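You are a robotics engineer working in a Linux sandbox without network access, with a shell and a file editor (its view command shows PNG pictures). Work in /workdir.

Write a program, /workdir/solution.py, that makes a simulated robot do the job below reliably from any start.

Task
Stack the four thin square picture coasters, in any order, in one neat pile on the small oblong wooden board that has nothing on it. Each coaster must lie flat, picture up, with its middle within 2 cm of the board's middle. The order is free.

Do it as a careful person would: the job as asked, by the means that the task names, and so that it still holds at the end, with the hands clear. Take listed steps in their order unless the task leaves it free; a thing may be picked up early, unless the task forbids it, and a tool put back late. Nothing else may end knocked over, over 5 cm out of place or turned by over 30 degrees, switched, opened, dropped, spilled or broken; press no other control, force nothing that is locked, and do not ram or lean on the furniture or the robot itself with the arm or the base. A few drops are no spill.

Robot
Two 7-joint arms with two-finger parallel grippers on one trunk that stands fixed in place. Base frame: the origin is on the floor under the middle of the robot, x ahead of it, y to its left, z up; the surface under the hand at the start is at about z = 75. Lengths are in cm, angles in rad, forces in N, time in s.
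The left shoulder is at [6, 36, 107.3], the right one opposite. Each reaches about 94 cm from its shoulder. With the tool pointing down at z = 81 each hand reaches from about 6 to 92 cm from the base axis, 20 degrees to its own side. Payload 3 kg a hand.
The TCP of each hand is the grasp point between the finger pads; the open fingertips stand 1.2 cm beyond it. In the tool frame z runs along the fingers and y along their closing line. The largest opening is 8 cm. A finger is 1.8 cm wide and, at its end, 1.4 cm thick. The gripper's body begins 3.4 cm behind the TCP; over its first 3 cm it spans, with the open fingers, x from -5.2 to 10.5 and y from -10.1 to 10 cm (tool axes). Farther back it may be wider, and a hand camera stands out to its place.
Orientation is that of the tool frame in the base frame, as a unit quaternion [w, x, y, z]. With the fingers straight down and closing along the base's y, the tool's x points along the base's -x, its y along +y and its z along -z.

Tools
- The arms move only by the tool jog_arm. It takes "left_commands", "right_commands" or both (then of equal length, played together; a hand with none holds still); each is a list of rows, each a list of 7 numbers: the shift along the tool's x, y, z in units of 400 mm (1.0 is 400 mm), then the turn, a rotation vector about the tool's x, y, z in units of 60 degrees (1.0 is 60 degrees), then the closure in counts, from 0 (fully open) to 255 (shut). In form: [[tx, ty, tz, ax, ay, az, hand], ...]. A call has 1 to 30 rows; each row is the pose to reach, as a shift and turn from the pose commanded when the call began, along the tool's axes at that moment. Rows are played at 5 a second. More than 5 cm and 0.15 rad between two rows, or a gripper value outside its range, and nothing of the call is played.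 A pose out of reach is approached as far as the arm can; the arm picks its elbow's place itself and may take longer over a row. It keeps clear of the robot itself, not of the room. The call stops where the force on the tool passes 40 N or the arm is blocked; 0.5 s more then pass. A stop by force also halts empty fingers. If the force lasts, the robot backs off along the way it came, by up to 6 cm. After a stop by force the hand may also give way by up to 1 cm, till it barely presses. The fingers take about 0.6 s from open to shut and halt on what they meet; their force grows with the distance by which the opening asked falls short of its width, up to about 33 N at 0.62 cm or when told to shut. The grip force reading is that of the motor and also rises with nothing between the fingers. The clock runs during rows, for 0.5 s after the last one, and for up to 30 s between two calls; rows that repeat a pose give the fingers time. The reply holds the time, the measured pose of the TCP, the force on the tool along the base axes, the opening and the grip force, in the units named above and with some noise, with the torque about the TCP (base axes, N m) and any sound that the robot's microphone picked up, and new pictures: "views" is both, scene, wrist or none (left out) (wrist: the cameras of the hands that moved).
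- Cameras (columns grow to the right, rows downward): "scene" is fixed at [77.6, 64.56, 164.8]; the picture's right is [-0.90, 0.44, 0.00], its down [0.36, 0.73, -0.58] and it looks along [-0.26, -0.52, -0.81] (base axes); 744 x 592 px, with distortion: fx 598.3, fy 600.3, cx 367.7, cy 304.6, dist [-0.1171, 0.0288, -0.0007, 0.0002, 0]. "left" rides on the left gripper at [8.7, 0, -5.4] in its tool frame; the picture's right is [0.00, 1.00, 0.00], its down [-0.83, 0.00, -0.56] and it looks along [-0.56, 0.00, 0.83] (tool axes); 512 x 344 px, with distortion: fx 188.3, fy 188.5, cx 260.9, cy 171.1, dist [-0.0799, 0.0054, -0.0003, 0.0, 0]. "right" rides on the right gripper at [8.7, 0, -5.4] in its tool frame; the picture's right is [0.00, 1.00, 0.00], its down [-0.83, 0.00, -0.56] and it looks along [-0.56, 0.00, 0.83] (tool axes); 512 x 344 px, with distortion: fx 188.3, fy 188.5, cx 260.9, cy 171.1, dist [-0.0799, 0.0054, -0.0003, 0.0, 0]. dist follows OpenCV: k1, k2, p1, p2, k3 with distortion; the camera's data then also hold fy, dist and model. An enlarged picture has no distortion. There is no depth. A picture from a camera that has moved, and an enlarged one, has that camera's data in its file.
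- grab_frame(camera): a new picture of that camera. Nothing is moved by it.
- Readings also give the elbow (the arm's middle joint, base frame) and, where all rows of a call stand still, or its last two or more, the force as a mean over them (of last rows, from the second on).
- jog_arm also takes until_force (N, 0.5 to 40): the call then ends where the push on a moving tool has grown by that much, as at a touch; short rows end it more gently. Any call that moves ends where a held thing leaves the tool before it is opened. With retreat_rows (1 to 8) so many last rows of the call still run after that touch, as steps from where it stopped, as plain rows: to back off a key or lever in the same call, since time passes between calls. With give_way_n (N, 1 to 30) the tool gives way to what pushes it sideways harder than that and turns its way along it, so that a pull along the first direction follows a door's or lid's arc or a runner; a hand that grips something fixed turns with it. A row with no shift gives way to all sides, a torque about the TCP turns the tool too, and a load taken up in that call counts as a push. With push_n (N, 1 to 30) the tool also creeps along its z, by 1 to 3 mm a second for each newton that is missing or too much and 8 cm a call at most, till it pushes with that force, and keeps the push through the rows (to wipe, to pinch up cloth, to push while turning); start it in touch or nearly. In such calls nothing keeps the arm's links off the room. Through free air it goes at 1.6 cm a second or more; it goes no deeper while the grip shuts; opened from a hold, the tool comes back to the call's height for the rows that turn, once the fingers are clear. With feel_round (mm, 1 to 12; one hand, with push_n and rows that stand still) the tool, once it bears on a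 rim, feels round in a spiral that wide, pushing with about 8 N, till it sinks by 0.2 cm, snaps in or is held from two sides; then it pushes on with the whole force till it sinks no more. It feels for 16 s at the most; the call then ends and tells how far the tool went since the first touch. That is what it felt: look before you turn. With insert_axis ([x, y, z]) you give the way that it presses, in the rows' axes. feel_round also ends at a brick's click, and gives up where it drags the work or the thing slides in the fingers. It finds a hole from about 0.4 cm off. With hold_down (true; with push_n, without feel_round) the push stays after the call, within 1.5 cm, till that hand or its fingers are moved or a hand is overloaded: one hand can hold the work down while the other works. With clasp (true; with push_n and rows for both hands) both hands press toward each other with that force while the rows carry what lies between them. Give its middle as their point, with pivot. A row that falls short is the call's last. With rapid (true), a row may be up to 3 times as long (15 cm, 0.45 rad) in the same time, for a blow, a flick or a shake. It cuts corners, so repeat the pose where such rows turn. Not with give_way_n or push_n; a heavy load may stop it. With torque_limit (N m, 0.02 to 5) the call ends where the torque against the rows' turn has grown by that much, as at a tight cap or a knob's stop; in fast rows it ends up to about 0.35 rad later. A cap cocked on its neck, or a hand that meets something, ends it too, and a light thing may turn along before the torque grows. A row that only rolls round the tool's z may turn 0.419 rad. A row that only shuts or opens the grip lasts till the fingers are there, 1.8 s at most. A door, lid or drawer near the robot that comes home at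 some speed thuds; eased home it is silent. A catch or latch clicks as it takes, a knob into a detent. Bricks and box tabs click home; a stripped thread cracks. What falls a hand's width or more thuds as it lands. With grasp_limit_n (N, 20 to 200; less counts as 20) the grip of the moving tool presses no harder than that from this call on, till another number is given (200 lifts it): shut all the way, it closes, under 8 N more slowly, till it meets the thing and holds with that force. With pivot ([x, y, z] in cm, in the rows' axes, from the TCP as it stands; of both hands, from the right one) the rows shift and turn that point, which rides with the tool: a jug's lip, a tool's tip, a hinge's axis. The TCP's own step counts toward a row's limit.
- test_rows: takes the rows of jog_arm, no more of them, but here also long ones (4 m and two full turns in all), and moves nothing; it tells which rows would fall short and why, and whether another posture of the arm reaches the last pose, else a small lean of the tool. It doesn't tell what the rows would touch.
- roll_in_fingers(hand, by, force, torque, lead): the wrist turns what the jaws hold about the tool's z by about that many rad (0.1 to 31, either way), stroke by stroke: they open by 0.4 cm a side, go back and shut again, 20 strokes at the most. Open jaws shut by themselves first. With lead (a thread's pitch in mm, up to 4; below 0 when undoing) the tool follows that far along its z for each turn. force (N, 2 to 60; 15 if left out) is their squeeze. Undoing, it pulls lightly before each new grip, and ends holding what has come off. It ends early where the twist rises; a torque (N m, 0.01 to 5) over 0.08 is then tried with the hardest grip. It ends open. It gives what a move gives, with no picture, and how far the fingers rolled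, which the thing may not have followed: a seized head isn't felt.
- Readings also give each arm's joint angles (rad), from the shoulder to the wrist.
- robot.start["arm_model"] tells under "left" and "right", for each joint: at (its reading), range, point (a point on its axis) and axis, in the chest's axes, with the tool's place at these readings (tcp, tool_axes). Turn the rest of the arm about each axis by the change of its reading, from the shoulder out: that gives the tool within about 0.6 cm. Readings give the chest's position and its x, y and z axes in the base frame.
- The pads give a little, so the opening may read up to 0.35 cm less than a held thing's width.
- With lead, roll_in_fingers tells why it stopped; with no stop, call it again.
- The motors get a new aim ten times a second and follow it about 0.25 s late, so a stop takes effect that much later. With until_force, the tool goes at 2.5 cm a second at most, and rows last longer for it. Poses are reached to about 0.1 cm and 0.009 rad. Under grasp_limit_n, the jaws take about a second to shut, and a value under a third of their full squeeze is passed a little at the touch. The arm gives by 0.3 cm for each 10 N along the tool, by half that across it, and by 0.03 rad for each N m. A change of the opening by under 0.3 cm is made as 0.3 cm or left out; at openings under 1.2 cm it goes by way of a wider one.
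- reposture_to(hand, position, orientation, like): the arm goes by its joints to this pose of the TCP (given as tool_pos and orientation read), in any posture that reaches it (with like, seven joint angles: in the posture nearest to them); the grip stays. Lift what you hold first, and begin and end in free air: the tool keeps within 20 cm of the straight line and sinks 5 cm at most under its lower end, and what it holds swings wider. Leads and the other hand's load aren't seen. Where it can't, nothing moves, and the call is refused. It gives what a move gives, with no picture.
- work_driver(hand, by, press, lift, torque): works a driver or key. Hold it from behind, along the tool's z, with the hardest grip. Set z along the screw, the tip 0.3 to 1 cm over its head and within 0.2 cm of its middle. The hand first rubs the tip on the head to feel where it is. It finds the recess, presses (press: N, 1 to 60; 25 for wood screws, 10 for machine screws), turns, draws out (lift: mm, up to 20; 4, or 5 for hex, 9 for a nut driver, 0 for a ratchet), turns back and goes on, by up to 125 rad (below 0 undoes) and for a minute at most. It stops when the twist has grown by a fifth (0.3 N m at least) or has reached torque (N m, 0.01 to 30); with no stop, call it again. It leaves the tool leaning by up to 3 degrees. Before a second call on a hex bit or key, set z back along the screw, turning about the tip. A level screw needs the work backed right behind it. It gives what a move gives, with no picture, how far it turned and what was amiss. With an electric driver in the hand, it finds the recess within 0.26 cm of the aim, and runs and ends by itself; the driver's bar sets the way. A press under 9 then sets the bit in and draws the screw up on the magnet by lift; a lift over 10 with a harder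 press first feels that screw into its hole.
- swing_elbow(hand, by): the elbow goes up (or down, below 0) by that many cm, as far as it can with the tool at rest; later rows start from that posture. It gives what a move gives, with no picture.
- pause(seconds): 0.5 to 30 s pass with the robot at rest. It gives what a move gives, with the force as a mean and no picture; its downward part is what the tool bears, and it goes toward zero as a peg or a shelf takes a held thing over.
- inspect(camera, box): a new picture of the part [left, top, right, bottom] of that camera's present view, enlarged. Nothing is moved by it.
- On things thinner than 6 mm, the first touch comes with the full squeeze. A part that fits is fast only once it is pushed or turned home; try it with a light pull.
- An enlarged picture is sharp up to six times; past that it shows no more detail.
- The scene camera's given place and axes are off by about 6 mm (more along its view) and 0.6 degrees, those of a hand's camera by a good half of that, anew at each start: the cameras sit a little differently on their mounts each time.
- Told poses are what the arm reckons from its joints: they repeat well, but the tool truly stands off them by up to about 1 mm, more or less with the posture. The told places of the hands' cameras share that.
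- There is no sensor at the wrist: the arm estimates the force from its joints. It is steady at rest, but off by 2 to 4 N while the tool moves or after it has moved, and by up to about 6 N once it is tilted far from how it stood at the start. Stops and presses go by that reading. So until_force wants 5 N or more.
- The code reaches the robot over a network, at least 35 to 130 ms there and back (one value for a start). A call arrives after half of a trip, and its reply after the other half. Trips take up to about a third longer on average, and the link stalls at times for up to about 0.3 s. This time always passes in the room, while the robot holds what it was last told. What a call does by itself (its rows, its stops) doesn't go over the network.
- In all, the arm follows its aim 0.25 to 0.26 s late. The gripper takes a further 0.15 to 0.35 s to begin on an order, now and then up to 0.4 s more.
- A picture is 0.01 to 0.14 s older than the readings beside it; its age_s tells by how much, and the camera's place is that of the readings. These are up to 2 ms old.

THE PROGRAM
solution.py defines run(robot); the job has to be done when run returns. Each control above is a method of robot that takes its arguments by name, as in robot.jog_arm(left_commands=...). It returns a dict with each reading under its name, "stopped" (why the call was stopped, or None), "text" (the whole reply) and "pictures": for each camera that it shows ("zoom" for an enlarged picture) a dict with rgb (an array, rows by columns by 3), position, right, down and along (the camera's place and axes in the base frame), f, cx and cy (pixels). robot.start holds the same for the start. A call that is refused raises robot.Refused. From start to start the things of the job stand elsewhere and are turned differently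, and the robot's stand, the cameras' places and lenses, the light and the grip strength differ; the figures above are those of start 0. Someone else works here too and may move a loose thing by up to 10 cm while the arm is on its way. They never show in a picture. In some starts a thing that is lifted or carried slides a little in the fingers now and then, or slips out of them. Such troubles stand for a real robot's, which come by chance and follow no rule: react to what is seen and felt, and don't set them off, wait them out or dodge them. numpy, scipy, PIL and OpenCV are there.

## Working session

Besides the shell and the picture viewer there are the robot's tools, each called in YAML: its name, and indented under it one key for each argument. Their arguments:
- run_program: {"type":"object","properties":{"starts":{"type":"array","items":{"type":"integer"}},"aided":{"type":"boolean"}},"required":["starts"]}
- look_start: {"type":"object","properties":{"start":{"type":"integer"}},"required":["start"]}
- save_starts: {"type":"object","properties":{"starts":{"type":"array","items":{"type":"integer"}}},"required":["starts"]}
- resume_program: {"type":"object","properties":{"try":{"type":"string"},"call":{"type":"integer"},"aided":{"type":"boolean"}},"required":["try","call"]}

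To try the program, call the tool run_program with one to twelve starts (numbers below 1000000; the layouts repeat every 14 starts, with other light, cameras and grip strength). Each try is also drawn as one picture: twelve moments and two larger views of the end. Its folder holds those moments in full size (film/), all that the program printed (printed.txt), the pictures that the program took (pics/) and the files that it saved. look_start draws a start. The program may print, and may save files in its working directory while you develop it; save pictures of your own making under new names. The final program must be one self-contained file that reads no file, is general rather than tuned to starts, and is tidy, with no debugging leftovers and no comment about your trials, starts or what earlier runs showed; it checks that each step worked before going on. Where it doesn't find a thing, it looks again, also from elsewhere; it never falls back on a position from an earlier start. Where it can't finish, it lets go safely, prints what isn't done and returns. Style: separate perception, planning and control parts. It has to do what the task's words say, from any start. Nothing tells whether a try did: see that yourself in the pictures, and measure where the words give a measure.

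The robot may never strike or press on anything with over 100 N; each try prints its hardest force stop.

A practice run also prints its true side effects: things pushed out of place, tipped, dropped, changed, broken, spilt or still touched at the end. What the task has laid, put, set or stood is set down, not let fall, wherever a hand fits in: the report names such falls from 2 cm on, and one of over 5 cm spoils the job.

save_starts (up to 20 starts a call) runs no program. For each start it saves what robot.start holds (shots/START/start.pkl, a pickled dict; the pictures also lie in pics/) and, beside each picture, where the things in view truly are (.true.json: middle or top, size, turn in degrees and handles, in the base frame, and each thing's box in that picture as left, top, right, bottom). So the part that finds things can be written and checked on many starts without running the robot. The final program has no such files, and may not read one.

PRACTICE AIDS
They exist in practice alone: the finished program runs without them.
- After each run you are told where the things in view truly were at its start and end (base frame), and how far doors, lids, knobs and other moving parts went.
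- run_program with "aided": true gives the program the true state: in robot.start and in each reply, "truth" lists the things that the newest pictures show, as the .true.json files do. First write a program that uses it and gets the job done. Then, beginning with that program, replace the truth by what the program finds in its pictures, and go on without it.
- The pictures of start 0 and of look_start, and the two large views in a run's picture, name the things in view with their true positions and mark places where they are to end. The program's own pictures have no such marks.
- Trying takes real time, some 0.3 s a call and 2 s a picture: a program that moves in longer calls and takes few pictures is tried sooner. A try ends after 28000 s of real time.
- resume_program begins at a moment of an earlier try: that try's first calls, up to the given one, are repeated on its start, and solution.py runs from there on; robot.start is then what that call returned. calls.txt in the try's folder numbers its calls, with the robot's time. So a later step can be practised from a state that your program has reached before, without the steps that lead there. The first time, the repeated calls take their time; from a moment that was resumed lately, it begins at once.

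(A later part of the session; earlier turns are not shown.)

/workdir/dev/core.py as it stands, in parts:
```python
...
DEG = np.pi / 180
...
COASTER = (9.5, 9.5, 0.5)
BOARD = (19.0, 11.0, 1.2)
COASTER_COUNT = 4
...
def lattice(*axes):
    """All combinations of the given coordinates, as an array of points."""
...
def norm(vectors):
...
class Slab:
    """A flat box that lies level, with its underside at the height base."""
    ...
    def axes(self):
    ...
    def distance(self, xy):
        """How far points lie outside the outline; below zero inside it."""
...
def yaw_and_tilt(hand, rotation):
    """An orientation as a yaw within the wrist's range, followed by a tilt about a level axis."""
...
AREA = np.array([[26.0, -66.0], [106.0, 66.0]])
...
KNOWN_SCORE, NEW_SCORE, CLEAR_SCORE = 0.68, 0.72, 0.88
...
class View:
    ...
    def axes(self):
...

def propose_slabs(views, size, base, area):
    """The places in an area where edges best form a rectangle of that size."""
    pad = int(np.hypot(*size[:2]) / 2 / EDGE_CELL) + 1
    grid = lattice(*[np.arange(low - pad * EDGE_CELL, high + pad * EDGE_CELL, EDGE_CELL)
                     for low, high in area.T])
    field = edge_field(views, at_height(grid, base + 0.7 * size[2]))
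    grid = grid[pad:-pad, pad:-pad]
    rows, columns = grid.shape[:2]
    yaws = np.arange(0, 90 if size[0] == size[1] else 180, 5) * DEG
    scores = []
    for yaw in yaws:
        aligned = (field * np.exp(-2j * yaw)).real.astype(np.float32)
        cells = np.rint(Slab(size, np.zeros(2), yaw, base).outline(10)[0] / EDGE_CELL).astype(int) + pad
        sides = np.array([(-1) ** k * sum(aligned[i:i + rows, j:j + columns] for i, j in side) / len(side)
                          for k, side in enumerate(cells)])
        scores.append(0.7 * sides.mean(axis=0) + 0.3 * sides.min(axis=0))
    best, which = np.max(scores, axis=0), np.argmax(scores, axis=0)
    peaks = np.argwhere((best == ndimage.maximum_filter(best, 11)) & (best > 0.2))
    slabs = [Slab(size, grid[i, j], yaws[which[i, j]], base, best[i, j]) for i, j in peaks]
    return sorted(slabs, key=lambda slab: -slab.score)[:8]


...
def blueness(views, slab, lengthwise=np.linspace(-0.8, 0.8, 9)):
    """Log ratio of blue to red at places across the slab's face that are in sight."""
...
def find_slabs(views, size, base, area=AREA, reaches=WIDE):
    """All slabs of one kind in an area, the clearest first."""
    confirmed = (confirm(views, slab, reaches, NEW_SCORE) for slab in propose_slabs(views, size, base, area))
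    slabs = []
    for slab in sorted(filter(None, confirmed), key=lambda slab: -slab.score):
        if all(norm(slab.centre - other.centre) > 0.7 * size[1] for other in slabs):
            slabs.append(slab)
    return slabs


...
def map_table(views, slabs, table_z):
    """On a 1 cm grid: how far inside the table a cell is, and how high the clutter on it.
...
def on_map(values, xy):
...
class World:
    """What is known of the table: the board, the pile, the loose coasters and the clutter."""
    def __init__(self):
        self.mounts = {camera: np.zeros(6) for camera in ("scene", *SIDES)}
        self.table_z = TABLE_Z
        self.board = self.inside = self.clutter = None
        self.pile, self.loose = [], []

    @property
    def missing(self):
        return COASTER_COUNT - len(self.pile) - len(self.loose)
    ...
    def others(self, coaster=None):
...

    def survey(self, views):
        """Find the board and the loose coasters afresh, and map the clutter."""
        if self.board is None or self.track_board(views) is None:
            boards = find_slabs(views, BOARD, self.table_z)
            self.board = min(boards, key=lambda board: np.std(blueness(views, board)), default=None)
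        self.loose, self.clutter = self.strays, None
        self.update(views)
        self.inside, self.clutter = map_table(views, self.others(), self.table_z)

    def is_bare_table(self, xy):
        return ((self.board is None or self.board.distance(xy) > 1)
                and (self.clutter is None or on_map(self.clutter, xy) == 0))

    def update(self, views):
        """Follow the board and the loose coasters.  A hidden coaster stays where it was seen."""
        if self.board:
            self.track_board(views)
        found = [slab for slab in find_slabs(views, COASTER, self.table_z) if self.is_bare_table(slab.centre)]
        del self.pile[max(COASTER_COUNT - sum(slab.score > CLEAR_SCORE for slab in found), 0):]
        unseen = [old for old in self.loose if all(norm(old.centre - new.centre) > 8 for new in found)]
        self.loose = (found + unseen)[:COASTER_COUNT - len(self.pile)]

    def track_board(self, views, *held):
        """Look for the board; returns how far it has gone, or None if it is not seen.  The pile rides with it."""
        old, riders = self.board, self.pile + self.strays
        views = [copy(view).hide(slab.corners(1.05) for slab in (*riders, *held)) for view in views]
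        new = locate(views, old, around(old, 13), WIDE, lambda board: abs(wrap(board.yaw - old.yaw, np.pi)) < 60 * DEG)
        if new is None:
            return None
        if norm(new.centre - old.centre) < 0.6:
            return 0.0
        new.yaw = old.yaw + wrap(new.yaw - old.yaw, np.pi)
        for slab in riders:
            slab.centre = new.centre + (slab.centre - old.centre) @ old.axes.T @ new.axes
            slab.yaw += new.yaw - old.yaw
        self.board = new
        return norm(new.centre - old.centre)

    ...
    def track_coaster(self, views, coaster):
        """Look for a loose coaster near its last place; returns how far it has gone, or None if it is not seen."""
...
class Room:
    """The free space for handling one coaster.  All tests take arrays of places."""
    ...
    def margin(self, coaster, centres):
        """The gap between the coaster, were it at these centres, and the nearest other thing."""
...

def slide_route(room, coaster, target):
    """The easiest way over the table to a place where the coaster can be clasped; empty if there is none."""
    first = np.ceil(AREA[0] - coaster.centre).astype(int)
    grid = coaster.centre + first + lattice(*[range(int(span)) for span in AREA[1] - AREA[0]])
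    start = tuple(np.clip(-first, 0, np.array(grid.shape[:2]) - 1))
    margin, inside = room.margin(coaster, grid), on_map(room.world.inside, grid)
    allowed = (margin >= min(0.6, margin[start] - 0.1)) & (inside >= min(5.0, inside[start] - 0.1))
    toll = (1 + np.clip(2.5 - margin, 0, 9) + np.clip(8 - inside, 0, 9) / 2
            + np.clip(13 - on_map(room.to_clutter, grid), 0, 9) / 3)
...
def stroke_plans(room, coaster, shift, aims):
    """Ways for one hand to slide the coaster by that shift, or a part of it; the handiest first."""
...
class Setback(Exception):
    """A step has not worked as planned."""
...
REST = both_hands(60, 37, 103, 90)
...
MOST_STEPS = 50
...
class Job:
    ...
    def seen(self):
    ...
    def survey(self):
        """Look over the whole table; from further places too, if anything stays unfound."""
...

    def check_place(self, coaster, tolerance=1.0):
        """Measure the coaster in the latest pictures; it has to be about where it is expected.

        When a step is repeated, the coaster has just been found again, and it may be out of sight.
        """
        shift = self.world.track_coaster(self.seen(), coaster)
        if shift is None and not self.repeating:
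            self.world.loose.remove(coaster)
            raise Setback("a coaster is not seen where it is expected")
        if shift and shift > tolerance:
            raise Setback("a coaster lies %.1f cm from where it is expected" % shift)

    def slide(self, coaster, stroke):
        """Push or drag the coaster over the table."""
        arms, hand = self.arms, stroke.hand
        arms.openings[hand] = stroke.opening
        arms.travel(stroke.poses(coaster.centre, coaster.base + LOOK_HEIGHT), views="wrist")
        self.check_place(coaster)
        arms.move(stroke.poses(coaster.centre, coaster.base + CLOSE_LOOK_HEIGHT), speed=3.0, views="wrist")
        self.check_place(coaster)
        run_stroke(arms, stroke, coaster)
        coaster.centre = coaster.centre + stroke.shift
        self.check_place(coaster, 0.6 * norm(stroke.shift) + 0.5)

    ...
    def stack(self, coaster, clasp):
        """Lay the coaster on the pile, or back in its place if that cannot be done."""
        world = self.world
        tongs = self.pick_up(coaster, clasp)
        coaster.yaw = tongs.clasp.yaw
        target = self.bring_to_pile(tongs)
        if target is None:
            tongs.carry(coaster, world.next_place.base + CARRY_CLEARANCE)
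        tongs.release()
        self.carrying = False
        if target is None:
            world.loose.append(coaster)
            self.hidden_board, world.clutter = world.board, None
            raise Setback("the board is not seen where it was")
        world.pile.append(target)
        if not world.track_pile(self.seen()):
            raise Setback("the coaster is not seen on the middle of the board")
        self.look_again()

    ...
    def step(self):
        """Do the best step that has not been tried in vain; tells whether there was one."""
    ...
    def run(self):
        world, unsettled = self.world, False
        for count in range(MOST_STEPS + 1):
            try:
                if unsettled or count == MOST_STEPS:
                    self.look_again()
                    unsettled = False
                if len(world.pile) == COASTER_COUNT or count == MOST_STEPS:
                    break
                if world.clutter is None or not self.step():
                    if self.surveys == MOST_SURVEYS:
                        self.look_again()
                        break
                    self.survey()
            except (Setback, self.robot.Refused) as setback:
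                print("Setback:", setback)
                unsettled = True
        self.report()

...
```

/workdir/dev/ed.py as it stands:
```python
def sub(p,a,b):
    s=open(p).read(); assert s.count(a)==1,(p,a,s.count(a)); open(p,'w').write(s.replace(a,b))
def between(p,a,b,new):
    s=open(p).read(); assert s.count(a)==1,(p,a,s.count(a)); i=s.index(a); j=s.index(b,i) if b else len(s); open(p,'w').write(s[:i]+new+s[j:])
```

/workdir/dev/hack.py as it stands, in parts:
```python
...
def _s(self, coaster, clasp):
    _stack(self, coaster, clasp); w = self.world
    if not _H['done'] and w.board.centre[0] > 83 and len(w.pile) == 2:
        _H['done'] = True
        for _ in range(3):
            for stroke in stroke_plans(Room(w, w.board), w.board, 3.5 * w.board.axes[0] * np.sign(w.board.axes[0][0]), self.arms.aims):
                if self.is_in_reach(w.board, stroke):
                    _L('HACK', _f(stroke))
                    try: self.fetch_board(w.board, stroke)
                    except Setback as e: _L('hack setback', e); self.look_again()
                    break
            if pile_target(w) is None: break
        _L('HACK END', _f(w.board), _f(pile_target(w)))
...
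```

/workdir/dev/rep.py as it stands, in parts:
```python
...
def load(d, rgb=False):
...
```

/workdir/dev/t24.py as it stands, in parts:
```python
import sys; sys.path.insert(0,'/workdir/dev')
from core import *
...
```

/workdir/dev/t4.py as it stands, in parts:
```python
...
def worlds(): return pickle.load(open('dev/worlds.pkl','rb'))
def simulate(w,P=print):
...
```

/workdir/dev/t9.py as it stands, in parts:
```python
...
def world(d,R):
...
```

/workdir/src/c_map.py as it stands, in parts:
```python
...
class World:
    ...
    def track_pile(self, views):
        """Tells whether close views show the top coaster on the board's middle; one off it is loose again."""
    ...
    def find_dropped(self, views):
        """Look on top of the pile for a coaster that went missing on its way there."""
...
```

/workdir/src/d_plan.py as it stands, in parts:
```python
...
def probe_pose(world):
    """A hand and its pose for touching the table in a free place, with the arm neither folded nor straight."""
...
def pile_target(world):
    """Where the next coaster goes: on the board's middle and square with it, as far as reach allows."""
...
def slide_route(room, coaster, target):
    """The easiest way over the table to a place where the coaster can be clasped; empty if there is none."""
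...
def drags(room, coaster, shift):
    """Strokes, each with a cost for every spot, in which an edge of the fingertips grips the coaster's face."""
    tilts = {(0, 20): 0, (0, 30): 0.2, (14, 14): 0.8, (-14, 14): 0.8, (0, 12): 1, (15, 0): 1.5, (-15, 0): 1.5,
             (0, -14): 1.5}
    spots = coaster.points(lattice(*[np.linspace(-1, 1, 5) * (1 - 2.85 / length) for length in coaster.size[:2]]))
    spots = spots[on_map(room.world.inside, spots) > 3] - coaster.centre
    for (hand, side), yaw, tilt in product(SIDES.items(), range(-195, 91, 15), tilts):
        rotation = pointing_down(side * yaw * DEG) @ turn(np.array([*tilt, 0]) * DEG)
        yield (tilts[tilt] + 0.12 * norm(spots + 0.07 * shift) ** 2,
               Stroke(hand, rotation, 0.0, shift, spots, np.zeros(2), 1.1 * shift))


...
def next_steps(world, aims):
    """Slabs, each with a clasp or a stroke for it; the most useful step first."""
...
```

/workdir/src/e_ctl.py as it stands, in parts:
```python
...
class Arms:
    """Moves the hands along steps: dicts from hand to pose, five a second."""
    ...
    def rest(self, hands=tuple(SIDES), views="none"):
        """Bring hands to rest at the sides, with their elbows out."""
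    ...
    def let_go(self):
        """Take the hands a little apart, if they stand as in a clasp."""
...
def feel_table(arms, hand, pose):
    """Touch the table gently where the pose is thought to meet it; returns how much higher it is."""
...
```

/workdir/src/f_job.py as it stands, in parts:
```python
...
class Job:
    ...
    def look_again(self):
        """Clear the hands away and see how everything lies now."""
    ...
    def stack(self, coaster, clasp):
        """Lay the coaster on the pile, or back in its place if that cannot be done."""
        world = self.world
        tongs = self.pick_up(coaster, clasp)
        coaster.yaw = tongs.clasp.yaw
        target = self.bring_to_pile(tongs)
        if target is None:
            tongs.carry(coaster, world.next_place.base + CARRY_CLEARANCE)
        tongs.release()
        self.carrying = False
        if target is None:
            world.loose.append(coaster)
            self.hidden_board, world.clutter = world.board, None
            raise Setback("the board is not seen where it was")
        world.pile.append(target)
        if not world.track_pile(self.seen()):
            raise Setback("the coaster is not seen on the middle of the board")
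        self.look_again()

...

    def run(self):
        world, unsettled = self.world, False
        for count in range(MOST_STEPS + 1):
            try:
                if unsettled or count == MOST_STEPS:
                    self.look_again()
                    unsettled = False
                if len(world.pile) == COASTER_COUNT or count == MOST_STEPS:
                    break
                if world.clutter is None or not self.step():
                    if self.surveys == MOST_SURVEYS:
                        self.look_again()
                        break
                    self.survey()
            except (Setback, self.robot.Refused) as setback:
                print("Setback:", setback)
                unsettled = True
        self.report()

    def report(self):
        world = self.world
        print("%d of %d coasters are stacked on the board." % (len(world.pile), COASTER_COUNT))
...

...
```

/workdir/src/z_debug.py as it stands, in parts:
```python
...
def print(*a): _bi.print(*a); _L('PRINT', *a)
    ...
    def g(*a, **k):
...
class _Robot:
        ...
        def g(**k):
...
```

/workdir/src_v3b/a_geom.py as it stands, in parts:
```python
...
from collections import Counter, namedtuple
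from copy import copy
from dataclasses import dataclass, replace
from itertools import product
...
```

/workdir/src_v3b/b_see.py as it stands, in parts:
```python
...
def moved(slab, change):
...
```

View /tmp/a.png

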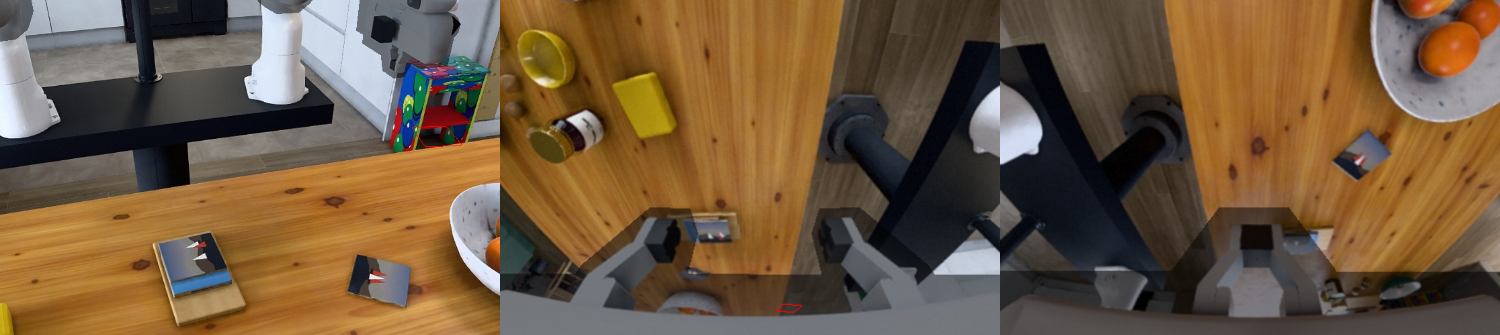

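```bash
cd /workdir && export OMP_NUM_THREADS=1 && cat > /tmp/e5.py <<'EOF'
import sys; sys.path.insert(0,'/workdir/dev')
from ed import *
C='/workdir/src/c_map.py'; D='/workdir/src/d_plan.py'; E='/workdir/src/e_ctl.py'; F='/workdir/src/f_job.py'; B='/workdir/src/b_see.py'
between(C,'    def survey(self','    def track_board','''    def survey(self, views):
        """Find the board and the loose coasters afresh, and map the clutter."""
        if self.board is None or self.track_board(views) is None:
            boards = find_slabs(views, BOARD, self.table_z)
            self.board = min(boards, key=lambda board: np.std(blueness(views, board)), default=None)
        found = self.coasters_beside_board(views)
        del self.pile[max(COASTER_COUNT - sum(slab.score > CLEAR_SCORE for slab in found), 0):]
        self.loose = clearest_first(found + self.strays)[:COASTER_COUNT - len(self.pile)]
        self.inside, self.clutter = map_table(views, self.others(), self.table_z)
        self.in_doubt = False

    def coasters_beside_board(self, views):
        return [slab for slab in find_slabs(views, COASTER, self.table_z)
                if self.board is None or self.board.distance(slab.centre) > 1]

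    def update(self, views):
        """Follow the board and the loose coasters from afar.  What does not show clearly stays where it was."""
        if self.in_doubt or self.board is None:
            return
        self.track_board(views)
        found = [slab for slab in self.coasters_beside_board(views) if slab.score > CLEAR_SCORE
                 and on_map(self.inside, slab.centre) > 0 and on_map(self.clutter, slab.centre) == 0]
        unseen = [old for old in self.loose if all(norm(old.centre - new.centre) > 8 for new in found)]
        self.loose = clearest_first(found + unseen)[:COASTER_COUNT - len(self.pile)]
        self.in_doubt = bool(found and not self.loose)

''')
sub(C,'''        self.pile, self.loose = [], []
''','''        self.pile, self.loose = [], []
        # Whether a survey is due before anything is touched or the job counts as done.
        self.in_doubt = True
''')
sub(B,'''    slabs = [Slab(size, grid[i, j], yaws[which[i, j]], base, best[i, j]) for i, j in peaks]
    return sorted(slabs, key=lambda slab: -slab.score)[:8]
''','''    return clearest_first(Slab(size, grid[i, j], yaws[which[i, j]], base, best[i, j]) for i, j in peaks)[:8]
''')
sub(B,'''def propose_slabs(''','''def clearest_first(slabs):
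    return sorted(slabs, key=lambda slab: -slab.score)


def propose_slabs(''')
sub(B,'sorted(filter(None, confirmed), key=lambda slab: -slab.score)','clearest_first(filter(None, confirmed))')
between(F,'    def check_place','    def slide','''    def check_place(self, coaster, tolerance=1.0, may_be_hidden=False):
        """Measure the coaster in the latest pictures; it has to be about where it is expected."""
        shift = self.world.track_coaster(self.seen(), coaster)
        if shift is None and not may_be_hidden:
            self.world.loose.remove(coaster)
            raise Setback("a coaster is not seen where it is expected")
        if shift and shift > tolerance:
            raise Setback("a coaster lies %.1f cm from where it is expected" % shift)

''')
sub(F,'''        self.check_place(coaster)
        run_stroke''','''        self.check_place(coaster, may_be_hidden=self.repeating)
        run_stroke''')
sub(F,'''        self.check_place(coaster)
        if not arms.can_follow''','''        self.check_place(coaster, may_be_hidden=self.repeating)
        if not arms.can_follow''')
sub(F,'self.hidden_board, world.clutter = world.board, None','self.hidden_board, world.in_doubt = world.board, True')
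sub(F,'if len(world.pile) == COASTER_COUNT or count == MOST_STEPS:','if (len(world.pile) == COASTER_COUNT and not world.in_doubt) or count == MOST_STEPS:')
sub(F,'if world.clutter is None or not self.step():','if world.in_doubt or not self.step():')
EOF
python3 /tmp/e5.py && sh dev/build.sh && cat src/f_job.py | sed -n 1,50p && cat > dev/t25.py <<'EOF'
import sys; sys.path.insert(0,'/workdir/dev')
from core import *
np.set_printoptions(precision=1,suppress=True)
for c,a in [((85,0),15),((83.8,3.7),-37),((79.6,-6.6),10),((82.4,-5.8),-11)]:
    w=World(); w.board=Slab(BOARD,np.array(c,float),a*DEG,75.); g=lattice(*[np.arange(l,h+1) for l,h in AREA.T]); w.inside=g[...,0]-36; w.clutter=np.zeros(g.shape[:2])
    for n in range(3):
        s=next(stroke_plans(Room(w,w.board),w.board,3.5*w.board.axes[0],REST),None); w.pile.append(w.next_place)
        print(c,n, s and (s.hand,yaw_and_tilt(s.hand,s.rotation)/DEG,s.spot,s.opening))
EOF
python3 dev/t25.py
```

```text
1336 dev/core.py
# =============================================================================
# The job
# =============================================================================

MOST_STEPS = 50
MOST_SURVEYS = 4
MOST_ATTEMPTS = 2


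class Job:
    """Looks, picks the next step, does it and checks it, until the pile stands."""

    def __init__(self, robot):
        self.robot, self.arms, self.world = robot, Arms(robot), World()
        self.attempts = Counter()
        self.surveys = 0
        self.carrying = self.repeating = False
        # A board that was not seen under the hands; a survey replaces it if it has really moved.
        self.hidden_board = None

    def seen(self):
        return self.world.views(self.arms.reply)

    def survey(self):
        """Look over the whole table; from further places too, if anything stays unfound."""
        world, views = self.world, self.seen()
        self.surveys += 1
        for viewpoints in VIEWPOINTS:
            for poses in viewpoints:
                self.arms.travel(poses, views="wrist")
                views += self.seen()
            views += world.views(self.arms.rest(views="both"))
            if not self.attempts:
                world.calibrate(views)
            world.survey(views)
            if world.board and not world.missing:
                break
        if not self.attempts:
            world.set_table_height(world.table_z + feel_table(self.arms, *probe_pose(world)), 0.12)

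    def look_again(self):
        """Clear the hands away and see how everything lies now."""
        world = self.world
        self.arms.let_go()
        views = world.views(self.arms.rest(views="both"))
        world.update(views)
        if self.carrying:
            world.find_dropped(views)
        self.carrying = False

(85, 0) 0 ('left', array([-195. ,   -7.8,  -29. ]), array([-4.4,  0.9]), 0.0)
(85, 0) 1 None
(85, 0) 2 None
(83.8, 3.7) 0 ('left', array([-195. ,   -7.8,  -29. ]), array([-3.2,  2.4]), 0.0)
(83.8, 3.7) 1 None
(83.8, 3.7) 2 None
(79.6, -6.6) 0 ('right', array([180.,  -0., -30.]), array([0., 0.]), 0.0)
(79.6, -6.6) 1 None
(79.6, -6.6) 2 None
(82.4, -5.8) 0 ('right', array([195. ,   7.8, -29. ]), array([0., 0.]), 0.0)
(82.4, -5.8) 1 None
(82.4, -5.8) 2 None
```

```bash
cd /workdir && export OMP_NUM_THREADS=1 && python3 - <<'EOF'
import sys; sys.path.insert(0,'/workdir/dev')
from ed import *
H='/workdir/dev/hack.py'
sub(H,'''w.board, 3.5 * w.board.axes[0] * np.sign(w.board.axes[0][0]), self.arms.aims):
''','''w.board, -3.5 * w.board.axes[0] * np.sign(w.board.axes[0][0]), self.arms.aims):
                stroke = replace(stroke, shift=-stroke.shift, end=-stroke.end)
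''')
EOF
python3 dev/sim.py plain lateoff board droptable three nothing; cat dev/hack.py >> solution.py
```

```text
plain: OK calls 51 | 4 of 4 coasters are stacked on the board. | 
lateoff: NOT DONE calls 51 | SB: the coaster is not seen on the middle of the board | 4 of 4 coasters are stacked on the board. | 
board: OK calls 53 | 4 of 4 coasters are stacked on the board. | 
droptable: OK calls 58 | SB: there is nothing between the hands | 4 of 4 coasters are stacked on the board. | 
three: NOT DONE calls 79 | 3 of 4 coasters are stacked on the board. | Not done: 1 not found. | 
nothing: NOT DONE calls 49 | 0 of 4 coasters are stacked on the board. | Not done: the board is not found. | Not done: 4 not found. | 
```

run_program:
  starts: [107,106,105]

```text
start 107: the program ran to its end; ended at 411 s after 116 calls; force stops 0; side effects: none; picture: runs/020_start107/film.png
truly, at the start (base frame, cm): coaster middle [83.6, -28.1, 75.2], turned -79.0 degrees; fruit board middle [84.9, 0.3, 75.6], turned 15.0 degrees; coaster middle [48.2, 22.3, 75.2], turned -31.0 degrees; coaster middle [60.7, -43.5, 75.2], turned 29.0 degrees; coaster middle [64.1, -1.7, 75.2], turned 6.0 degrees; table sponge middle [73.5, -42.0, 76.7]; orange middle [83.3, 42.1, 79.2], turned 134.0 degrees; apple middle [77.2, 49.5, 78.9], turned 132.0 degrees; lid middle [87.0, -39.0, 84.9], turned -100.0 degrees; speckled bowl middle [83.2, 47.5, 79.1], turned 90.0 degrees; damson jam jar middle [87.0, -39.0, 80.1], turned -100.0 degrees; clementine middle [87.9, 47.0, 78.2], turned 129.0 degrees
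truly, at the end (base frame, cm): coaster middle [88.4, 1.6, 77.4], turned -95.0 degrees; fruit board middle [88.7, 1.9, 75.6], turned 15.0 degrees; coaster middle [89.8, 1.9, 76.9], turned 15.0 degrees; coaster middle [88.5, 1.6, 77.9], turned -5.0 degrees; coaster middle [89.1, 1.8, 76.4], turned 16.0 degrees; table sponge middle [73.5, -42.0, 76.7]; apple middle [77.2, 49.5, 78.9], turned 132.0 degrees; lid middle [87.0, -39.0, 84.9], turned -100.0 degrees; orange middle [83.3, 42.1, 79.2], turned 134.0 degrees; speckled bowl middle [83.2, 47.5, 79.1], turned 90.0 degrees; damson jam jar middle [87.0, -39.0, 80.1], turned -100.0 degrees; clementine middle [87.9, 47.0, 78.2], turned 129.0 degrees; cream jug middle [77.6, -62.2, 81.0], turned 150.0 degrees; lemon middle [87.8, 53.6, 78.5], turned 124.0 degrees; shell dish middle [89.0, -51.0, 76.5], turned 90.0 degrees
Setback: the board has not come nearer
Setback: the fingertips do not land as they should
4 of 4 coasters are stacked on the board.

start 106: the program ran to its end; ended at 329 s after 98 calls; force stops 0; side effects: juice board was pushed out of place; picture: runs/020_start106/film.png
truly, at the start (base frame, cm): coaster middle [41.8, -41.6, 75.2], turned -70.0 degrees; fruit board middle [83.8, 3.8, 75.6], turned 143.0 degrees; coaster middle [45.4, 38.4, 75.2], turned -139.0 degrees; coaster middle [66.7, -14.7, 75.2], turned -22.0 degrees; coaster middle [47.9, 22.6, 75.2], turned 142.0 degrees; table sponge middle [68.5, -37.0, 76.7]; lid middle [82.0, -34.0, 84.9], turned -100.0 degrees; orange middle [78.4, 47.1, 79.2], turned 134.0 degrees; damson jam jar middle [82.0, -34.0, 80.1], turned -100.0 degrees; apple middle [72.2, 54.4, 78.9], turned 132.0 degrees; speckled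 bowl middle [78.2, 52.5, 79.1], turned 90.0 degrees; clementine middle [82.9, 51.9, 78.2], turned 129.0 degrees; lemon middle [82.8, 58.6, 78.5], turned 124.0 degrees; shell dish middle [84.0, -46.0, 76.5], turned 90.0 degrees; walnut middle [96.2, -32.7, 76.3], turned -17.0 degrees; cream jug middle [72.6, -57.2, 81.0], turned 150.0 degrees
truly, at the end (base frame, cm): coaster middle [88.1, -1.0, 77.9], turned -91.0 degrees; fruit board middle [89.3, -0.9, 75.6], turned 144.0 degrees; coaster middle [88.3, -1.0, 77.4], turned 178.0 degrees; coaster middle [89.3, -1.1, 76.4], turned -36.0 degrees; coaster middle [89.8, -1.3, 76.9], turned 145.0 degrees; table sponge middle [68.5, -37.0, 76.7]; lid middle [82.0, -34.0, 84.9], turned -100.0 degrees; orange middle [78.4, 47.1, 79.2], turned 134.0 degrees; apple middle [72.2, 54.4, 78.9], turned 132.0 degrees; damson jam jar middle [82.0, -34.0, 80.1], turned -100.0 degrees; cream jug middle [72.6, -57.2, 81.0], turned 150.0 degrees; speckled bowl middle [78.2, 52.5, 79.1], turned 90.0 degrees; clementine middle [82.9, 51.9, 78.2], turned 129.0 degrees; shell dish middle [84.0, -46.0, 76.5], turned 90.0 degrees; lemon middle [82.8, 58.6, 78.5], turned 124.0 degrees; walnut middle [95.3, -43.0, 76.3], turned -117.0 degrees
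4 of 4 coasters are stacked on the board.

start 105: the program ran to its end; ended at 249 s after 84 calls; force stops 0; side effects: none; picture: runs/020_start105/film.png
truly, at the start (base frame, cm): coaster middle [56.4, -13.0, 75.2], turned 3.0 degrees; fruit board middle [73.6, -3.1, 75.6], turned 3.0 degrees; coaster middle [60.3, 17.8, 75.2], turned -59.0 degrees; coaster middle [77.5, -17.1, 75.2], turned -171.0 degrees; coaster middle [83.1, 26.0, 75.2], turned -36.0 degrees; table sponge middle [78.5, -37.0, 76.7]; lid middle [92.0, -34.0, 84.9], turned -100.0 degrees; damson jam jar middle [92.0, -34.0, 80.1], turned -100.0 degrees
truly, at the end (base frame, cm): coaster middle [73.7, -3.1, 76.4], turned 3.0 degrees; fruit board middle [73.6, -3.1, 75.6], turned 3.0 degrees; coaster middle [73.7, -3.1, 76.9], turned -87.0 degrees; coaster middle [73.6, -3.1, 77.4], turned -177.0 degrees; coaster middle [73.7, -3.1, 77.9], turned 3.0 degrees; table sponge middle [78.5, -37.0, 76.7]; lid middle [92.0, -34.0, 84.9], turned -100.0 degrees; apple middle [82.2, 54.4, 78.9], turned 132.0 degrees; orange middle [88.4, 47.1, 79.2], turned 134.0 degrees; cream jug middle [82.6, -57.2, 81.0], turned 150.0 degrees; damson jam jar middle [92.0, -34.0, 80.1], turned -100.0 degrees; speckled bowl middle [88.2, 52.5, 79.1], turned 90.0 degrees; clementine middle [92.9, 51.9, 78.2], turned 129.0 degrees; shell dish middle [94.0, -46.0, 76.5], turned 90.0 degrees
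Setback: a fingertip stands on something
Setback: the coaster is not seen on the middle of the board
4 of 4 coasters are stacked on the board.
```

```bash
cd /workdir; for s in 107 106; do grep -h "HACK\|FETCH\|hack\|PRINT\|update\|STACK" runs/020_start$s/log.txt | sed 's/ loose.*//' | cut -c1-170 | sed -n '5,40p'; echo; done; grep -v "track_" runs/020_start105/log.txt | grep -B5 -A4 "PRINT Setback: a fing" | sed 's/\[9.50 9.50 0.50\]//; s/ z75.00//g' | cut -c1-190
```

```text
[ 38 123.8] HACK Drag(right [180.  -0. -20.] spot [-7.81 -2.04] shift [3.39 0.89])
[ 38 123.8] FETCH_BOARD S([85.    0.05] 15 z75.00 s0.95) Drag(right [180.  -0. -20.] spot [-7.81 -2.04] shift [3.39 0.89])
[ 42 146.0]   update 3 views -> None board S([87.06  0.67] 15 z75.00 s0.90)
[ 43 146.0] HACK Drag(right [180.  -0. -30.] spot [-7.8  -2.09] shift [3.38 0.9 ])
[ 43 146.0] FETCH_BOARD S([87.06  0.67] 15 z75.00 s0.90) Drag(right [180.  -0. -30.] spot [-7.8  -2.09] shift [3.38 0.9 ])
[ 47 168.0]   update 3 views -> None board S([88.28  1.06] 15 z75.00 s0.90)
[ 48 168.0] HACK Drag(right [195.     7.76 -28.98] spot [-7.79 -2.12] shift [3.38 0.92])
[ 48 168.0] FETCH_BOARD S([88.28  1.06] 15 z75.00 s0.90) Drag(right [195.     7.76 -28.98] spot [-7.79 -2.12] shift [3.38 0.92])
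[ 52 191.9]   update 3 views -> None board S([90.73  1.9 ] 16 z75.00 s0.93)
[ 52 191.9] HACK END S([90.73  1.9 ] 16 z75.00 s0.93) None
[ 53 191.9] FETCH_BOARD S([90.73  1.9 ] 16 z75.00 s0.93) Drag(right [195.     7.76 -28.98] spot [-7.78 -2.18] shift [-2.99 -0.18])
[ 57 215.1]   update 3 views -> None board S([90.73  1.9 ] 16 z75.00 s0.93)
[ 57 215.1] PRINT Setback: the board has not come nearer
[ 58 216.7]   update 3 views -> None board S([90.73  1.9 ] 16 z75.00 s0.93)
[ 59 216.7] FETCH_BOARD S([90.73  1.9 ] 16 z75.00 s0.93) Drag(right [195.     7.76 -28.98] spot [-7.78 -2.18] shift [-2.99 -0.18])
[ 63 239.7]   update 3 views -> None board S([88.86  1.59] 15 z75.00 s0.87)
[ 67 251.3] PRINT Setback: the fingertips do not land as they should
[ 68 256.1]   update 3 views -> None board S([88.86  1.59] 15 z75.00 s0.87)
[ 83 307.8] STACK S([ 76.65 -14.5 ] 8 z75.00 s0.98) Clasp([ 76.65 -14.5 ] 8 lean 22 back 4.1)
[ 92 334.4]   update 3 views -> None board S([88.86  1.59] 15 z75.00 s0.87)
[106 378.0] STACK S([ 58.23 -26.69] 32 z75.00 s0.98) Clasp([ 58.23 -26.69] 32 lean 22 back 4.1)
[116 410.8]   update 3 views -> None board S([88.86  1.59] 15 z75.00 s0.87)
[116 410.8] PRINT 4 of 4 coasters are stacked on the board.

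[ 37 123.2] HACK Drag(left [-135.     14.14  -14.14] spot [-6.47  4.84] shift [ 2.8 -2.1])
[ 37 123.2] FETCH_BOARD S([83.8   3.66] -37 z75.00 s0.93) Drag(left [-135.     14.14  -14.14] spot [-6.47  4.84] shift [ 2.8 -2.1])
[ 41 141.7]   update 3 views -> None board S([86.51  1.73] -37 z75.00 s0.79)
[ 42 141.7] HACK Drag(left [-165.      7.76  -28.98] spot [-6.46  4.85] shift [ 2.8 -2.1])
[ 42 141.7] FETCH_BOARD S([86.51  1.73] -37 z75.00 s0.79) Drag(left [-165.      7.76  -28.98] spot [-6.46  4.85] shift [ 2.8 -2.1])
[ 46 162.0]   update 3 views -> None board S([89.11 -0.22] -38 z75.00 s0.85)
[ 47 162.0] HACK Drag(left [-195.     -7.76  -28.98] spot [-6.4   4.92] shift [ 2.78 -2.13])
[ 47 162.0] FETCH_BOARD S([89.11 -0.22] -38 z75.00 s0.85) Drag(left [-195.     -7.76  -28.98] spot [-6.4   4.92] shift [ 2.78 -2.13])
[ 51 184.9]   update 3 views -> None board S([90.53 -1.22] -38 z75.00 s0.91)
[ 51 184.9] HACK END S([90.53 -1.22] -38 z75.00 s0.91) None
[ 52 184.9] FETCH_BOARD S([90.53 -1.22] -38 z75.00 s0.91) Drag(left [-195.     -7.76  -28.98] spot [-6.39  4.94] shift [-3.    0.12])
[ 56 207.4]   update 3 views -> None board S([89.31 -1.06] -36 z75.00 s0.94)
[ 64 231.7] STACK S([62.   20.76] 41 z75.00 s0.98) Clasp([62.   20.76] 41 lean 22 back 4.1)
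[ 74 261.5]   update 3 views -> None board S([89.31 -1.06] -36 z75.00 s0.94)
[ 88 299.5] STACK S([ 59.52 -13.97] 6 z75.00 s0.98) Clasp([ 59.52 -13.97] 6 lean 22 back 4.1)
[ 98 328.6]   update 3 views -> None board S([89.31 -1.06] -36 z75.00 s0.94)
[ 98 328.6] PRINT 4 of 4 coasters are stacked on the board.

[ 10  41.7] STACK S([ 56.44 -13.05] 3 s0.94) Clasp([ 56.44 -13.05] 3 lean 0 back 1.4)
[ 11  46.8]   locate 2 views S([ 56.44 -13.05] 3 s0.94)    -> S([ 56.4  -13.15] 3 s0.97) 
[ 12  48.2]   locate 2 views S([ 56.4  -13.15] 3 s0.94)    -> S([ 56.42 -13.18] 3 s0.95) 
[ 14  50.8]   land raised a fingertip stands on something lag [ 0.03 -0.    0.4 ] [0.01 0.01 0.01]
[ 14  50.8]   stack raised a fingertip stands on something 
[ 14  50.8] PRINT Setback: a fingertip stands on something
[ 15  55.8]   locate 3 views S([73.72 -3.1 ] 3 s0.99)    -> S([73.73 -3.09] 3 s0.96) 
[ 15  55.8]   find_slabs 3 views  75.00 -> [S([ 77.61 -17.21] 9 s0.98) S([53.23 -8.18] -7 s0.98) S([83.29 26.23] -36 s0.98) S([60.48 17.91] 32 s0.97)] 
[ 15  55.8]   update 3 views -> None board S([73.72 -3.1 ] 3 s0.99) loose [S([ 77.61 -17.21] 9 s0.98) S([53.23 -8.18] -7 s0.98) S([83.29 26.23] -36 s0.98) S([60.48 17.91] 32 s0.97)] pile []
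[ 16  55.8] STACK S([53.23 -8.18] -7 s0.98) Clasp([53.23 -8.18] -7 lean 0 back 1.4)
```

View /workdir/runs/020_start106/film.png

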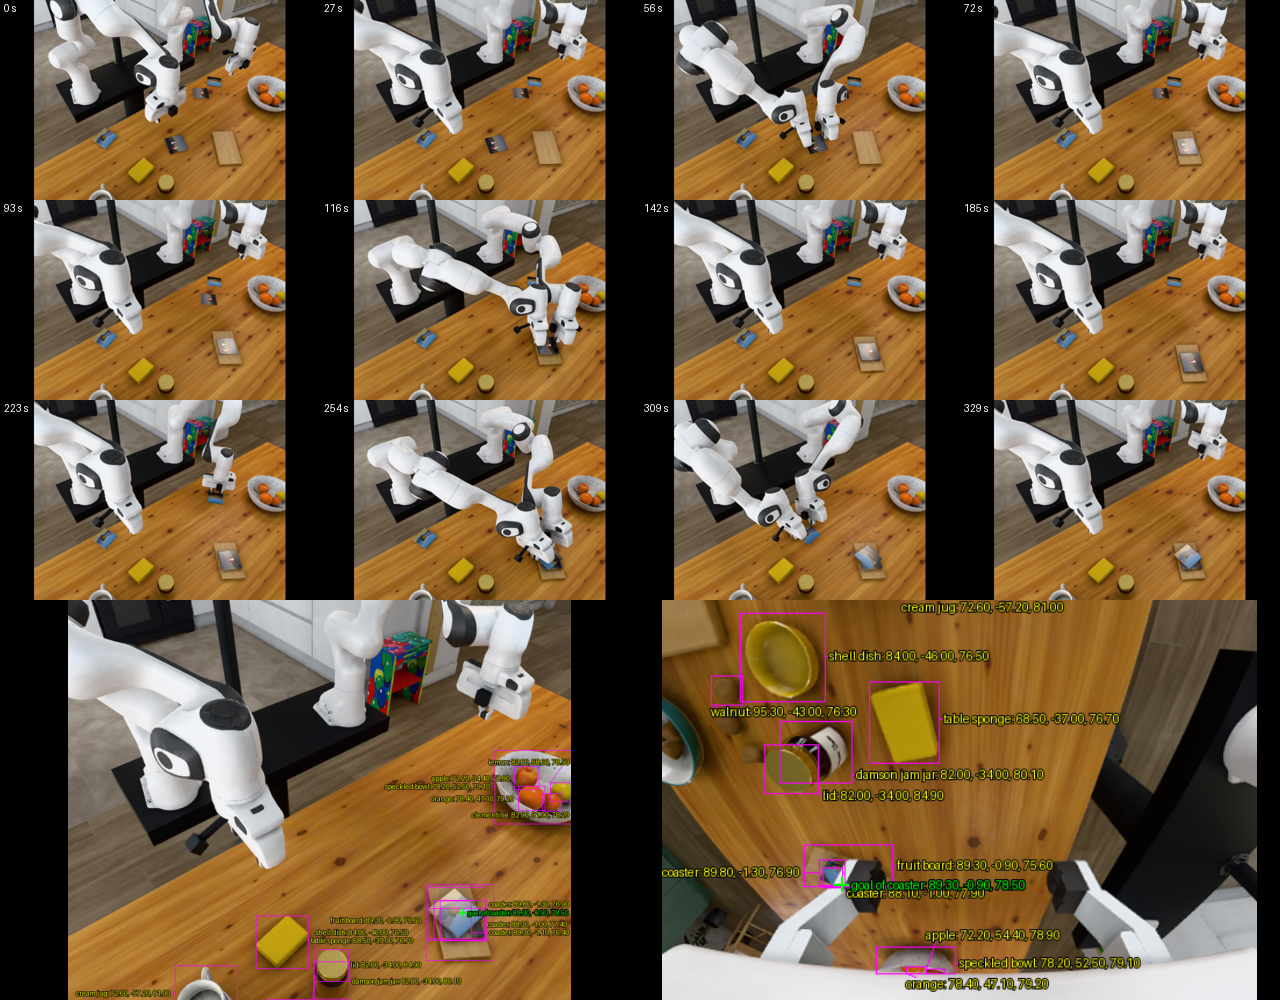

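```bash
cd /workdir && grep -rhoi '"name": "[a-z ]*board[a-z ]*"' shots start0 2>/dev/null | sort | uniq -c; python3 - <<'EOF'
import sys,glob; sys.path.insert(0,'/workdir/dev')
from rep import load
from collections import defaultdict
for d in ['runs/015_start64','runs/015_start78']:
    N=defaultdict(set)
    for r in load(d).values():
        t=r.get('truth') or []; t=t.get('things',t) if isinstance(t,dict) else t
        for x in t:
            if x['name']!='coaster': N[x['name']].add(tuple(round(v) for v in (x.get('centre') or x.get('top'))))
    print(d,dict(N))
EOF
```

```text
     60 "name": "fruit board"
runs/015_start64 {'fruit board': {(84, 4, 76)}, 'table sponge': {(68, -37, 77)}, 'lid': {(82, -34, 85)}, 'damson jam jar': {(82, -34, 80)}, 'apple': {(72, 54, 79)}, 'orange': {(78, 47, 79)}, 'shell dish': {(84, -46, 76)}, 'walnut': {(96, -33, 76), (95, -43, 76), (98, -38, 76)}, 'speckled bowl': {(78, 52, 79)}, 'clementine': {(83, 52, 78)}, 'cream jug': {(73, -57, 81)}, 'lemon': {(83, 59, 78)}}
runs/015_start78 {'fruit board': {(84, 4, 76)}, 'table sponge': {(68, -37, 77)}, 'lid': {(82, -34, 85)}, 'damson jam jar': {(82, -34, 80)}, 'cream jug': {(73, -57, 81)}, 'orange': {(78, 47, 79)}, 'shell dish': {(84, -46, 76)}, 'apple': {(72, 54, 79)}, 'walnut': {(96, -33, 76), (95, -43, 76), (98, -38, 76)}, 'speckled bowl': {(78, 52, 79)}, 'clementine': {(83, 52, 78)}, 'lemon': {(83, 59, 78)}}
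```

```bash
cd /workdir && export OMP_NUM_THREADS=1 && cat > /tmp/e6.py <<'EOF'
import sys; sys.path.insert(0,'/workdir/dev')
from ed import *
A='/workdir/src/a_geom.py'; C='/workdir/src/c_map.py'; D='/workdir/src/d_plan.py'; E='/workdir/src/e_ctl.py'; F='/workdir/src/f_job.py'; B='/workdir/src/b_see.py'
sub(A,'from copy import copy\n','from contextlib import suppress\nfrom copy import copy\n')
sub(C,'''        # Whether a survey is due before anything is touched or the job counts as done.
        self.in_doubt = True
''','')
sub(C,'''        self.in_doubt = False
''','')
between(C,'    def update(self','    def track_board','''    def update(self, views):
        """Follow the board and the loose coasters from afar; tells whether more lie loose than were thought to.

        What does not show clearly stays where it was last seen.
        """
        self.track_board(views)
        found = [slab for slab in self.coasters_beside_board(views) if slab.score > CLEAR_SCORE
                 and on_map(self.inside, slab.centre) > 0 and on_map(self.clutter, slab.centre) == 0]
        unseen = [old for old in self.loose if all(norm(old.centre - new.centre) > 8 for new in found)]
        self.loose = clearest_first(found + unseen)[:COASTER_COUNT - len(self.pile)]
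        return len(found) > len(self.loose)

''')
between(F,'MOST_STEPS = 50','    def seen','''MOST_STEPS = 80
MOST_SETBACKS = 20
MOST_SURVEYS = 6
MOST_ATTEMPTS = 2


class Job:
    """Looks, picks the next step, does it and checks it, until the pile stands."""

    def __init__(self, robot):
        self.robot, self.arms, self.world = robot, Arms(robot), World()
        self.attempts = Counter()
        self.surveys = self.setbacks = 0
        self.survey_due, self.look_due = True, False
        self.carrying = self.repeating = False
        # A board that was not seen under the hands; a survey replaces it if it has really moved.
        self.hidden_board = None

''')
sub(F,'''feel_table(self.arms, *probe_pose(world)), 0.12)
''','''feel_table(self.arms, *probe_pose(world)), 0.12)
        self.survey_due = False
''')
sub(F,'''        world.update(views)
        if self.carrying:
            world.find_dropped(views)
        self.carrying = False
''','''        if world.board and world.update(views):
            self.survey_due = True
        if self.carrying:
            world.find_dropped(views)
        self.carrying = self.look_due = False
''')
sub(F,'self.hidden_board, world.in_doubt = world.board, True','self.hidden_board, self.survey_due = world.board, True')
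sub(F,'''        if not world.track_pile(self.seen()):
''','''        if not world.track_pile(self.seen()):
            self.survey_due = not world.strays
''')
between(F,'    def run(self)','    def report','''    def advance(self):
        """Do what is due next; tells whether anything is left to try."""
        may_survey = self.surveys < MOST_SURVEYS
        if self.look_due:
            self.look_again()
        elif self.survey_due and may_survey:
            self.survey()
        elif len(self.world.pile) == COASTER_COUNT:
            return False
        elif not self.step():
            self.survey_due = True
            return may_survey
        return True

    def run(self):
        for _ in range(MOST_STEPS):
            try:
                if self.setbacks == MOST_SETBACKS or not self.advance():
                    break
            except (Setback, self.robot.Refused) as setback:
                print("Setback:", setback)
                self.setbacks += 1
                self.look_due = True
        with suppress(Setback, self.robot.Refused):
            self.arms.let_go()
            self.arms.rest()
        self.report()

''')
EOF
python3 /tmp/e6.py && sh dev/build.sh && python3 dev/sim.py plain lateoff three boardfar; cat dev/t4.py
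```

```text
1349 dev/core.py
plain: OK calls 52 | 4 of 4 coasters are stacked on the board. | 
lateoff: NOT DONE calls 56 | SB: the coaster is not seen on the middle of the board | 4 of 4 coasters are stacked on the board. | 
three: NOT DONE calls 99 | 3 of 4 coasters are stacked on the board. | Not done: 1 not found. | 
boardfar: OK calls 74 | SB: the board is not seen where it was | 4 of 4 coasters are stacked on the board. | 
import sys,time,pickle,os; sys.path.insert(0,'dev')
from core import *
from fake import *
np.set_printoptions(precision=1,suppress=True,linewidth=200)
def worlds(): return pickle.load(open('dev/worlds.pkl','rb'))
def simulate(w,P=print):
    aims=dict(REST)
    for it in range(30):
        if not w.loose: return True
        t0=time.time(); target=pile_target(w)
        got=next(next_steps(w,aims),None)
        if not got: P('  STUCK',target is not None,[c.centre for c in w.loose]); return False
        c,s=got
        if isinstance(s,Clasp):
            P('  clasp',c.centre,round(s.yaw/DEG),'lean',round(s.lean/DEG),s.back); w.loose.remove(c); w.pile.append(target); aims=dict(REST); continue
        P('  push' if s.opening else '  DRAG',c.centre,s.hand[0],yaw_and_tilt(s.hand,s.rotation)/DEG,'shift',s.shift,'%.1fs'%(time.time()-t0))
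        c.centre=c.centre+s.shift*0.98; aims=dict(REST); aims.update(s.poses(c.centre,86))
    return False
if __name__=='__main__':
    for k,w in sorted(worlds().items()):
        print('L',k,w.board.centre,w.missing); simulate(w)
```

```bash
cd /workdir && export OMP_NUM_THREADS=1 && grep "find_slabs 10 views \[9" /tmp/sim_lateoff/log.txt | cut -c1-200 | tail -1; grep -h "find_slabs [12][01] views \[9" runs/0{17,18,19,20}_*/log.txt | sed 's/S(\[[^]]*\] -\?[0-9]* z75.00//g' | cut -c50-120 | tr -d '\n' | sed 's/75.00 ->//g; s/[s)]//g'; echo
cat > dev/t26.py <<'EOF'
import sys,copy as cp; sys.path.insert(0,'/workdir/dev')
from t4 import *
from multiprocessing import Pool
W=worlds()
def one(a):
    k,seed=a; rng=np.random.default_rng(seed*100+k); w=cp.deepcopy(W[k])
    for _ in range(200):
        i=rng.integers(5); s=(w.loose+[w.board])[i]; t=rng.uniform(0,6.28); d=rng.uniform(5,10)*np.array([np.cos(t),np.sin(t)])
        line=np.linspace(s.centre+.3*d,s.centre+d,6); r=Room(w,s)
        if r.margin(s,line).min()>.5 and on_map(w.inside,s.centre+d)>5: break
    s.centre=s.centre+d; s.yaw+=rng.normal()*.08; out=[]
    ok=simulate(w,lambda *a:out.append(' '.join(map(str,a))))
    return ok,len(out),'L%d %s %s %s'%(k,'board' if i==4 else 'coaster',line[-1],out[-1])
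if __name__=='__main__':
    with Pool(2) as p:
        R=p.map(one,[(k,s) for k in W for s in range(int(sys.argv[1]))],1)
    print(sum(r[0] for r in R),len(R),'max steps',max(r[1] for r in R))
    for r in R:
        if not r[0] or r[1]>14: print(r[1],r[2])
EOF
time python3 dev/t26.py 12
```

```text
[ 65  55.0]   find_slabs 10 views [9.50 9.50 0.50] 75.00 -> [S([65.96 -1.82] -7 z75.00 s0.83)] 
]  [ 0.99  0.99  0.99  0.99] ]  [ 0.98  0.98  0.95  0.93] ]  [ 0.99  0.99  0.99  0.98] ]  [ 1.00  0.99  0.98  0.96] ]  [ 0.98  0.98  0.98  0.96] ]  [ 0.98  0.97  0.95  0.94] ]  [ 0.99  0.99  0.97  0.96] ]  [ 0.99  0.99  0.99  0.95] ]  [ 0.99  0.97  0.96  0.85] ]  [ 0.99  0.98  0.97  0.93] ]  [ 0.99  0.99  0.99  0.95] ]  [ 0.99  0.99  0.99  0.96] ]  [ 0.99  0.99  0.96  0.96] ]  [ 0.99  0.98  0.98  0.92] ]  [ 0.99  0.99  0.99  0.98] ]  [ 0.97  0.94  0.93  0.90] ]  [ 0.99  0.99  0.98  0.98] ]  [ 0.99  0.99  0.99  0.94] ]  [] ]  [] ]  [] ]  [] ]  [] ]  [] ]  [ 0.99  0.99  0.99  0.98] ]  [ 0.98  0.97  0.96  0.87] ]  [ 1.00  0.99  0.98  0.97] ]  [ 1.00  0.99  0.99  0.94] ]  [ 0.99  0.99  0.99  0.98] ]  [ 0.99  0.98  0.96  0.80] 
139 144 max steps 12
5 L5 coaster [ 92.1 -18. ]   STUCK True [array([ 92.1, -18. ])]
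5 L5 coaster [ 93.8 -13.7]   STUCK True [array([ 93.8, -13.7])]
8 L6 coaster [93.6 21.6]   STUCK True [array([93.6, 21.6])]
7 L11 coaster [99.4 23.3]   STUCK True [array([99.4, 23.3])]
7 L13 coaster [96.5 29.3]   STUCK True [array([96.5, 29.3])]
real	3m28.350s
user	6m46.075s
sys	0m5.419s
```

```bash
cd /workdir && export OMP_NUM_THREADS=1 && python3 - <<'EOF'
import sys; sys.path.insert(0,'/workdir/dev')
from ed import *
sub('/workdir/src/c_map.py','sum(slab.score > CLEAR_SCORE for slab in found), 0):]','len(found), 0):]')
EOF
cat > dev/t27.py <<'EOF'
import sys,copy as cp; sys.path.insert(0,'/workdir/dev')
from t4 import *
W=worlds()
for k,c in [(5,(92.1,-18)),(5,(93.8,-13.7)),(6,(93.6,21.6)),(11,(99.4,23.3)),(13,(96.5,29.3)),(11,(96,25)),(5,(93,8))]:
    w=cp.deepcopy(W[k]); s=min(w.loose,key=lambda s:norm(s.centre-c)); s.centre=np.array(c,float); w.loose=[s]
    print(k,c,len(slide_route(Room(w,s),s,pile_target(w))),end=''); g=next(next_steps(w,REST),None)
    print(g and (g[1].hand,yaw_and_tilt(g[1].hand,g[1].rotation)/DEG,g[1].spot,g[1].shift))
EOF
sh dev/build.sh; python3 dev/t27.py; sed -i 's/(0, -14): 1.5}/(0, -14): 1.5, (0, 42): 3}/' src/d_plan.py; sh dev/build.sh; python3 dev/t27.py
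```

```text
1349 dev/core.py
5 (92.1, -18) 20None
5 (93.8, -13.7) 17None
6 (93.6, 21.6) 23None
11 (99.4, 23.3) 26None
13 (96.5, 29.3) 37None
11 (96, 25) 28None
5 (93, 8) 27None
1349 dev/core.py
5 (92.1, -18) 20('right', array([150. , -21. , -36.4]), array([-3.2,  0.8]), array([-9.5, 12.9]))
5 (93.8, -13.7) 17None
6 (93.6, 21.6) 23('left', array([-180.,    0.,  -42.]), array([-2.4, -2.3]), array([-12.4, -10.1]))
11 (99.4, 23.3) 26None
13 (96.5, 29.3) 37None
11 (96, 25) 28('left', array([-165. ,   10.9,  -40.6]), array([-4.5,  1.2]), array([ -9.5, -12.9]))
5 (93, 8) 27('left', array([-180.,    0.,  -42.]), array([-4.5,  1.4]), array([-15.3,   4.7]))
```

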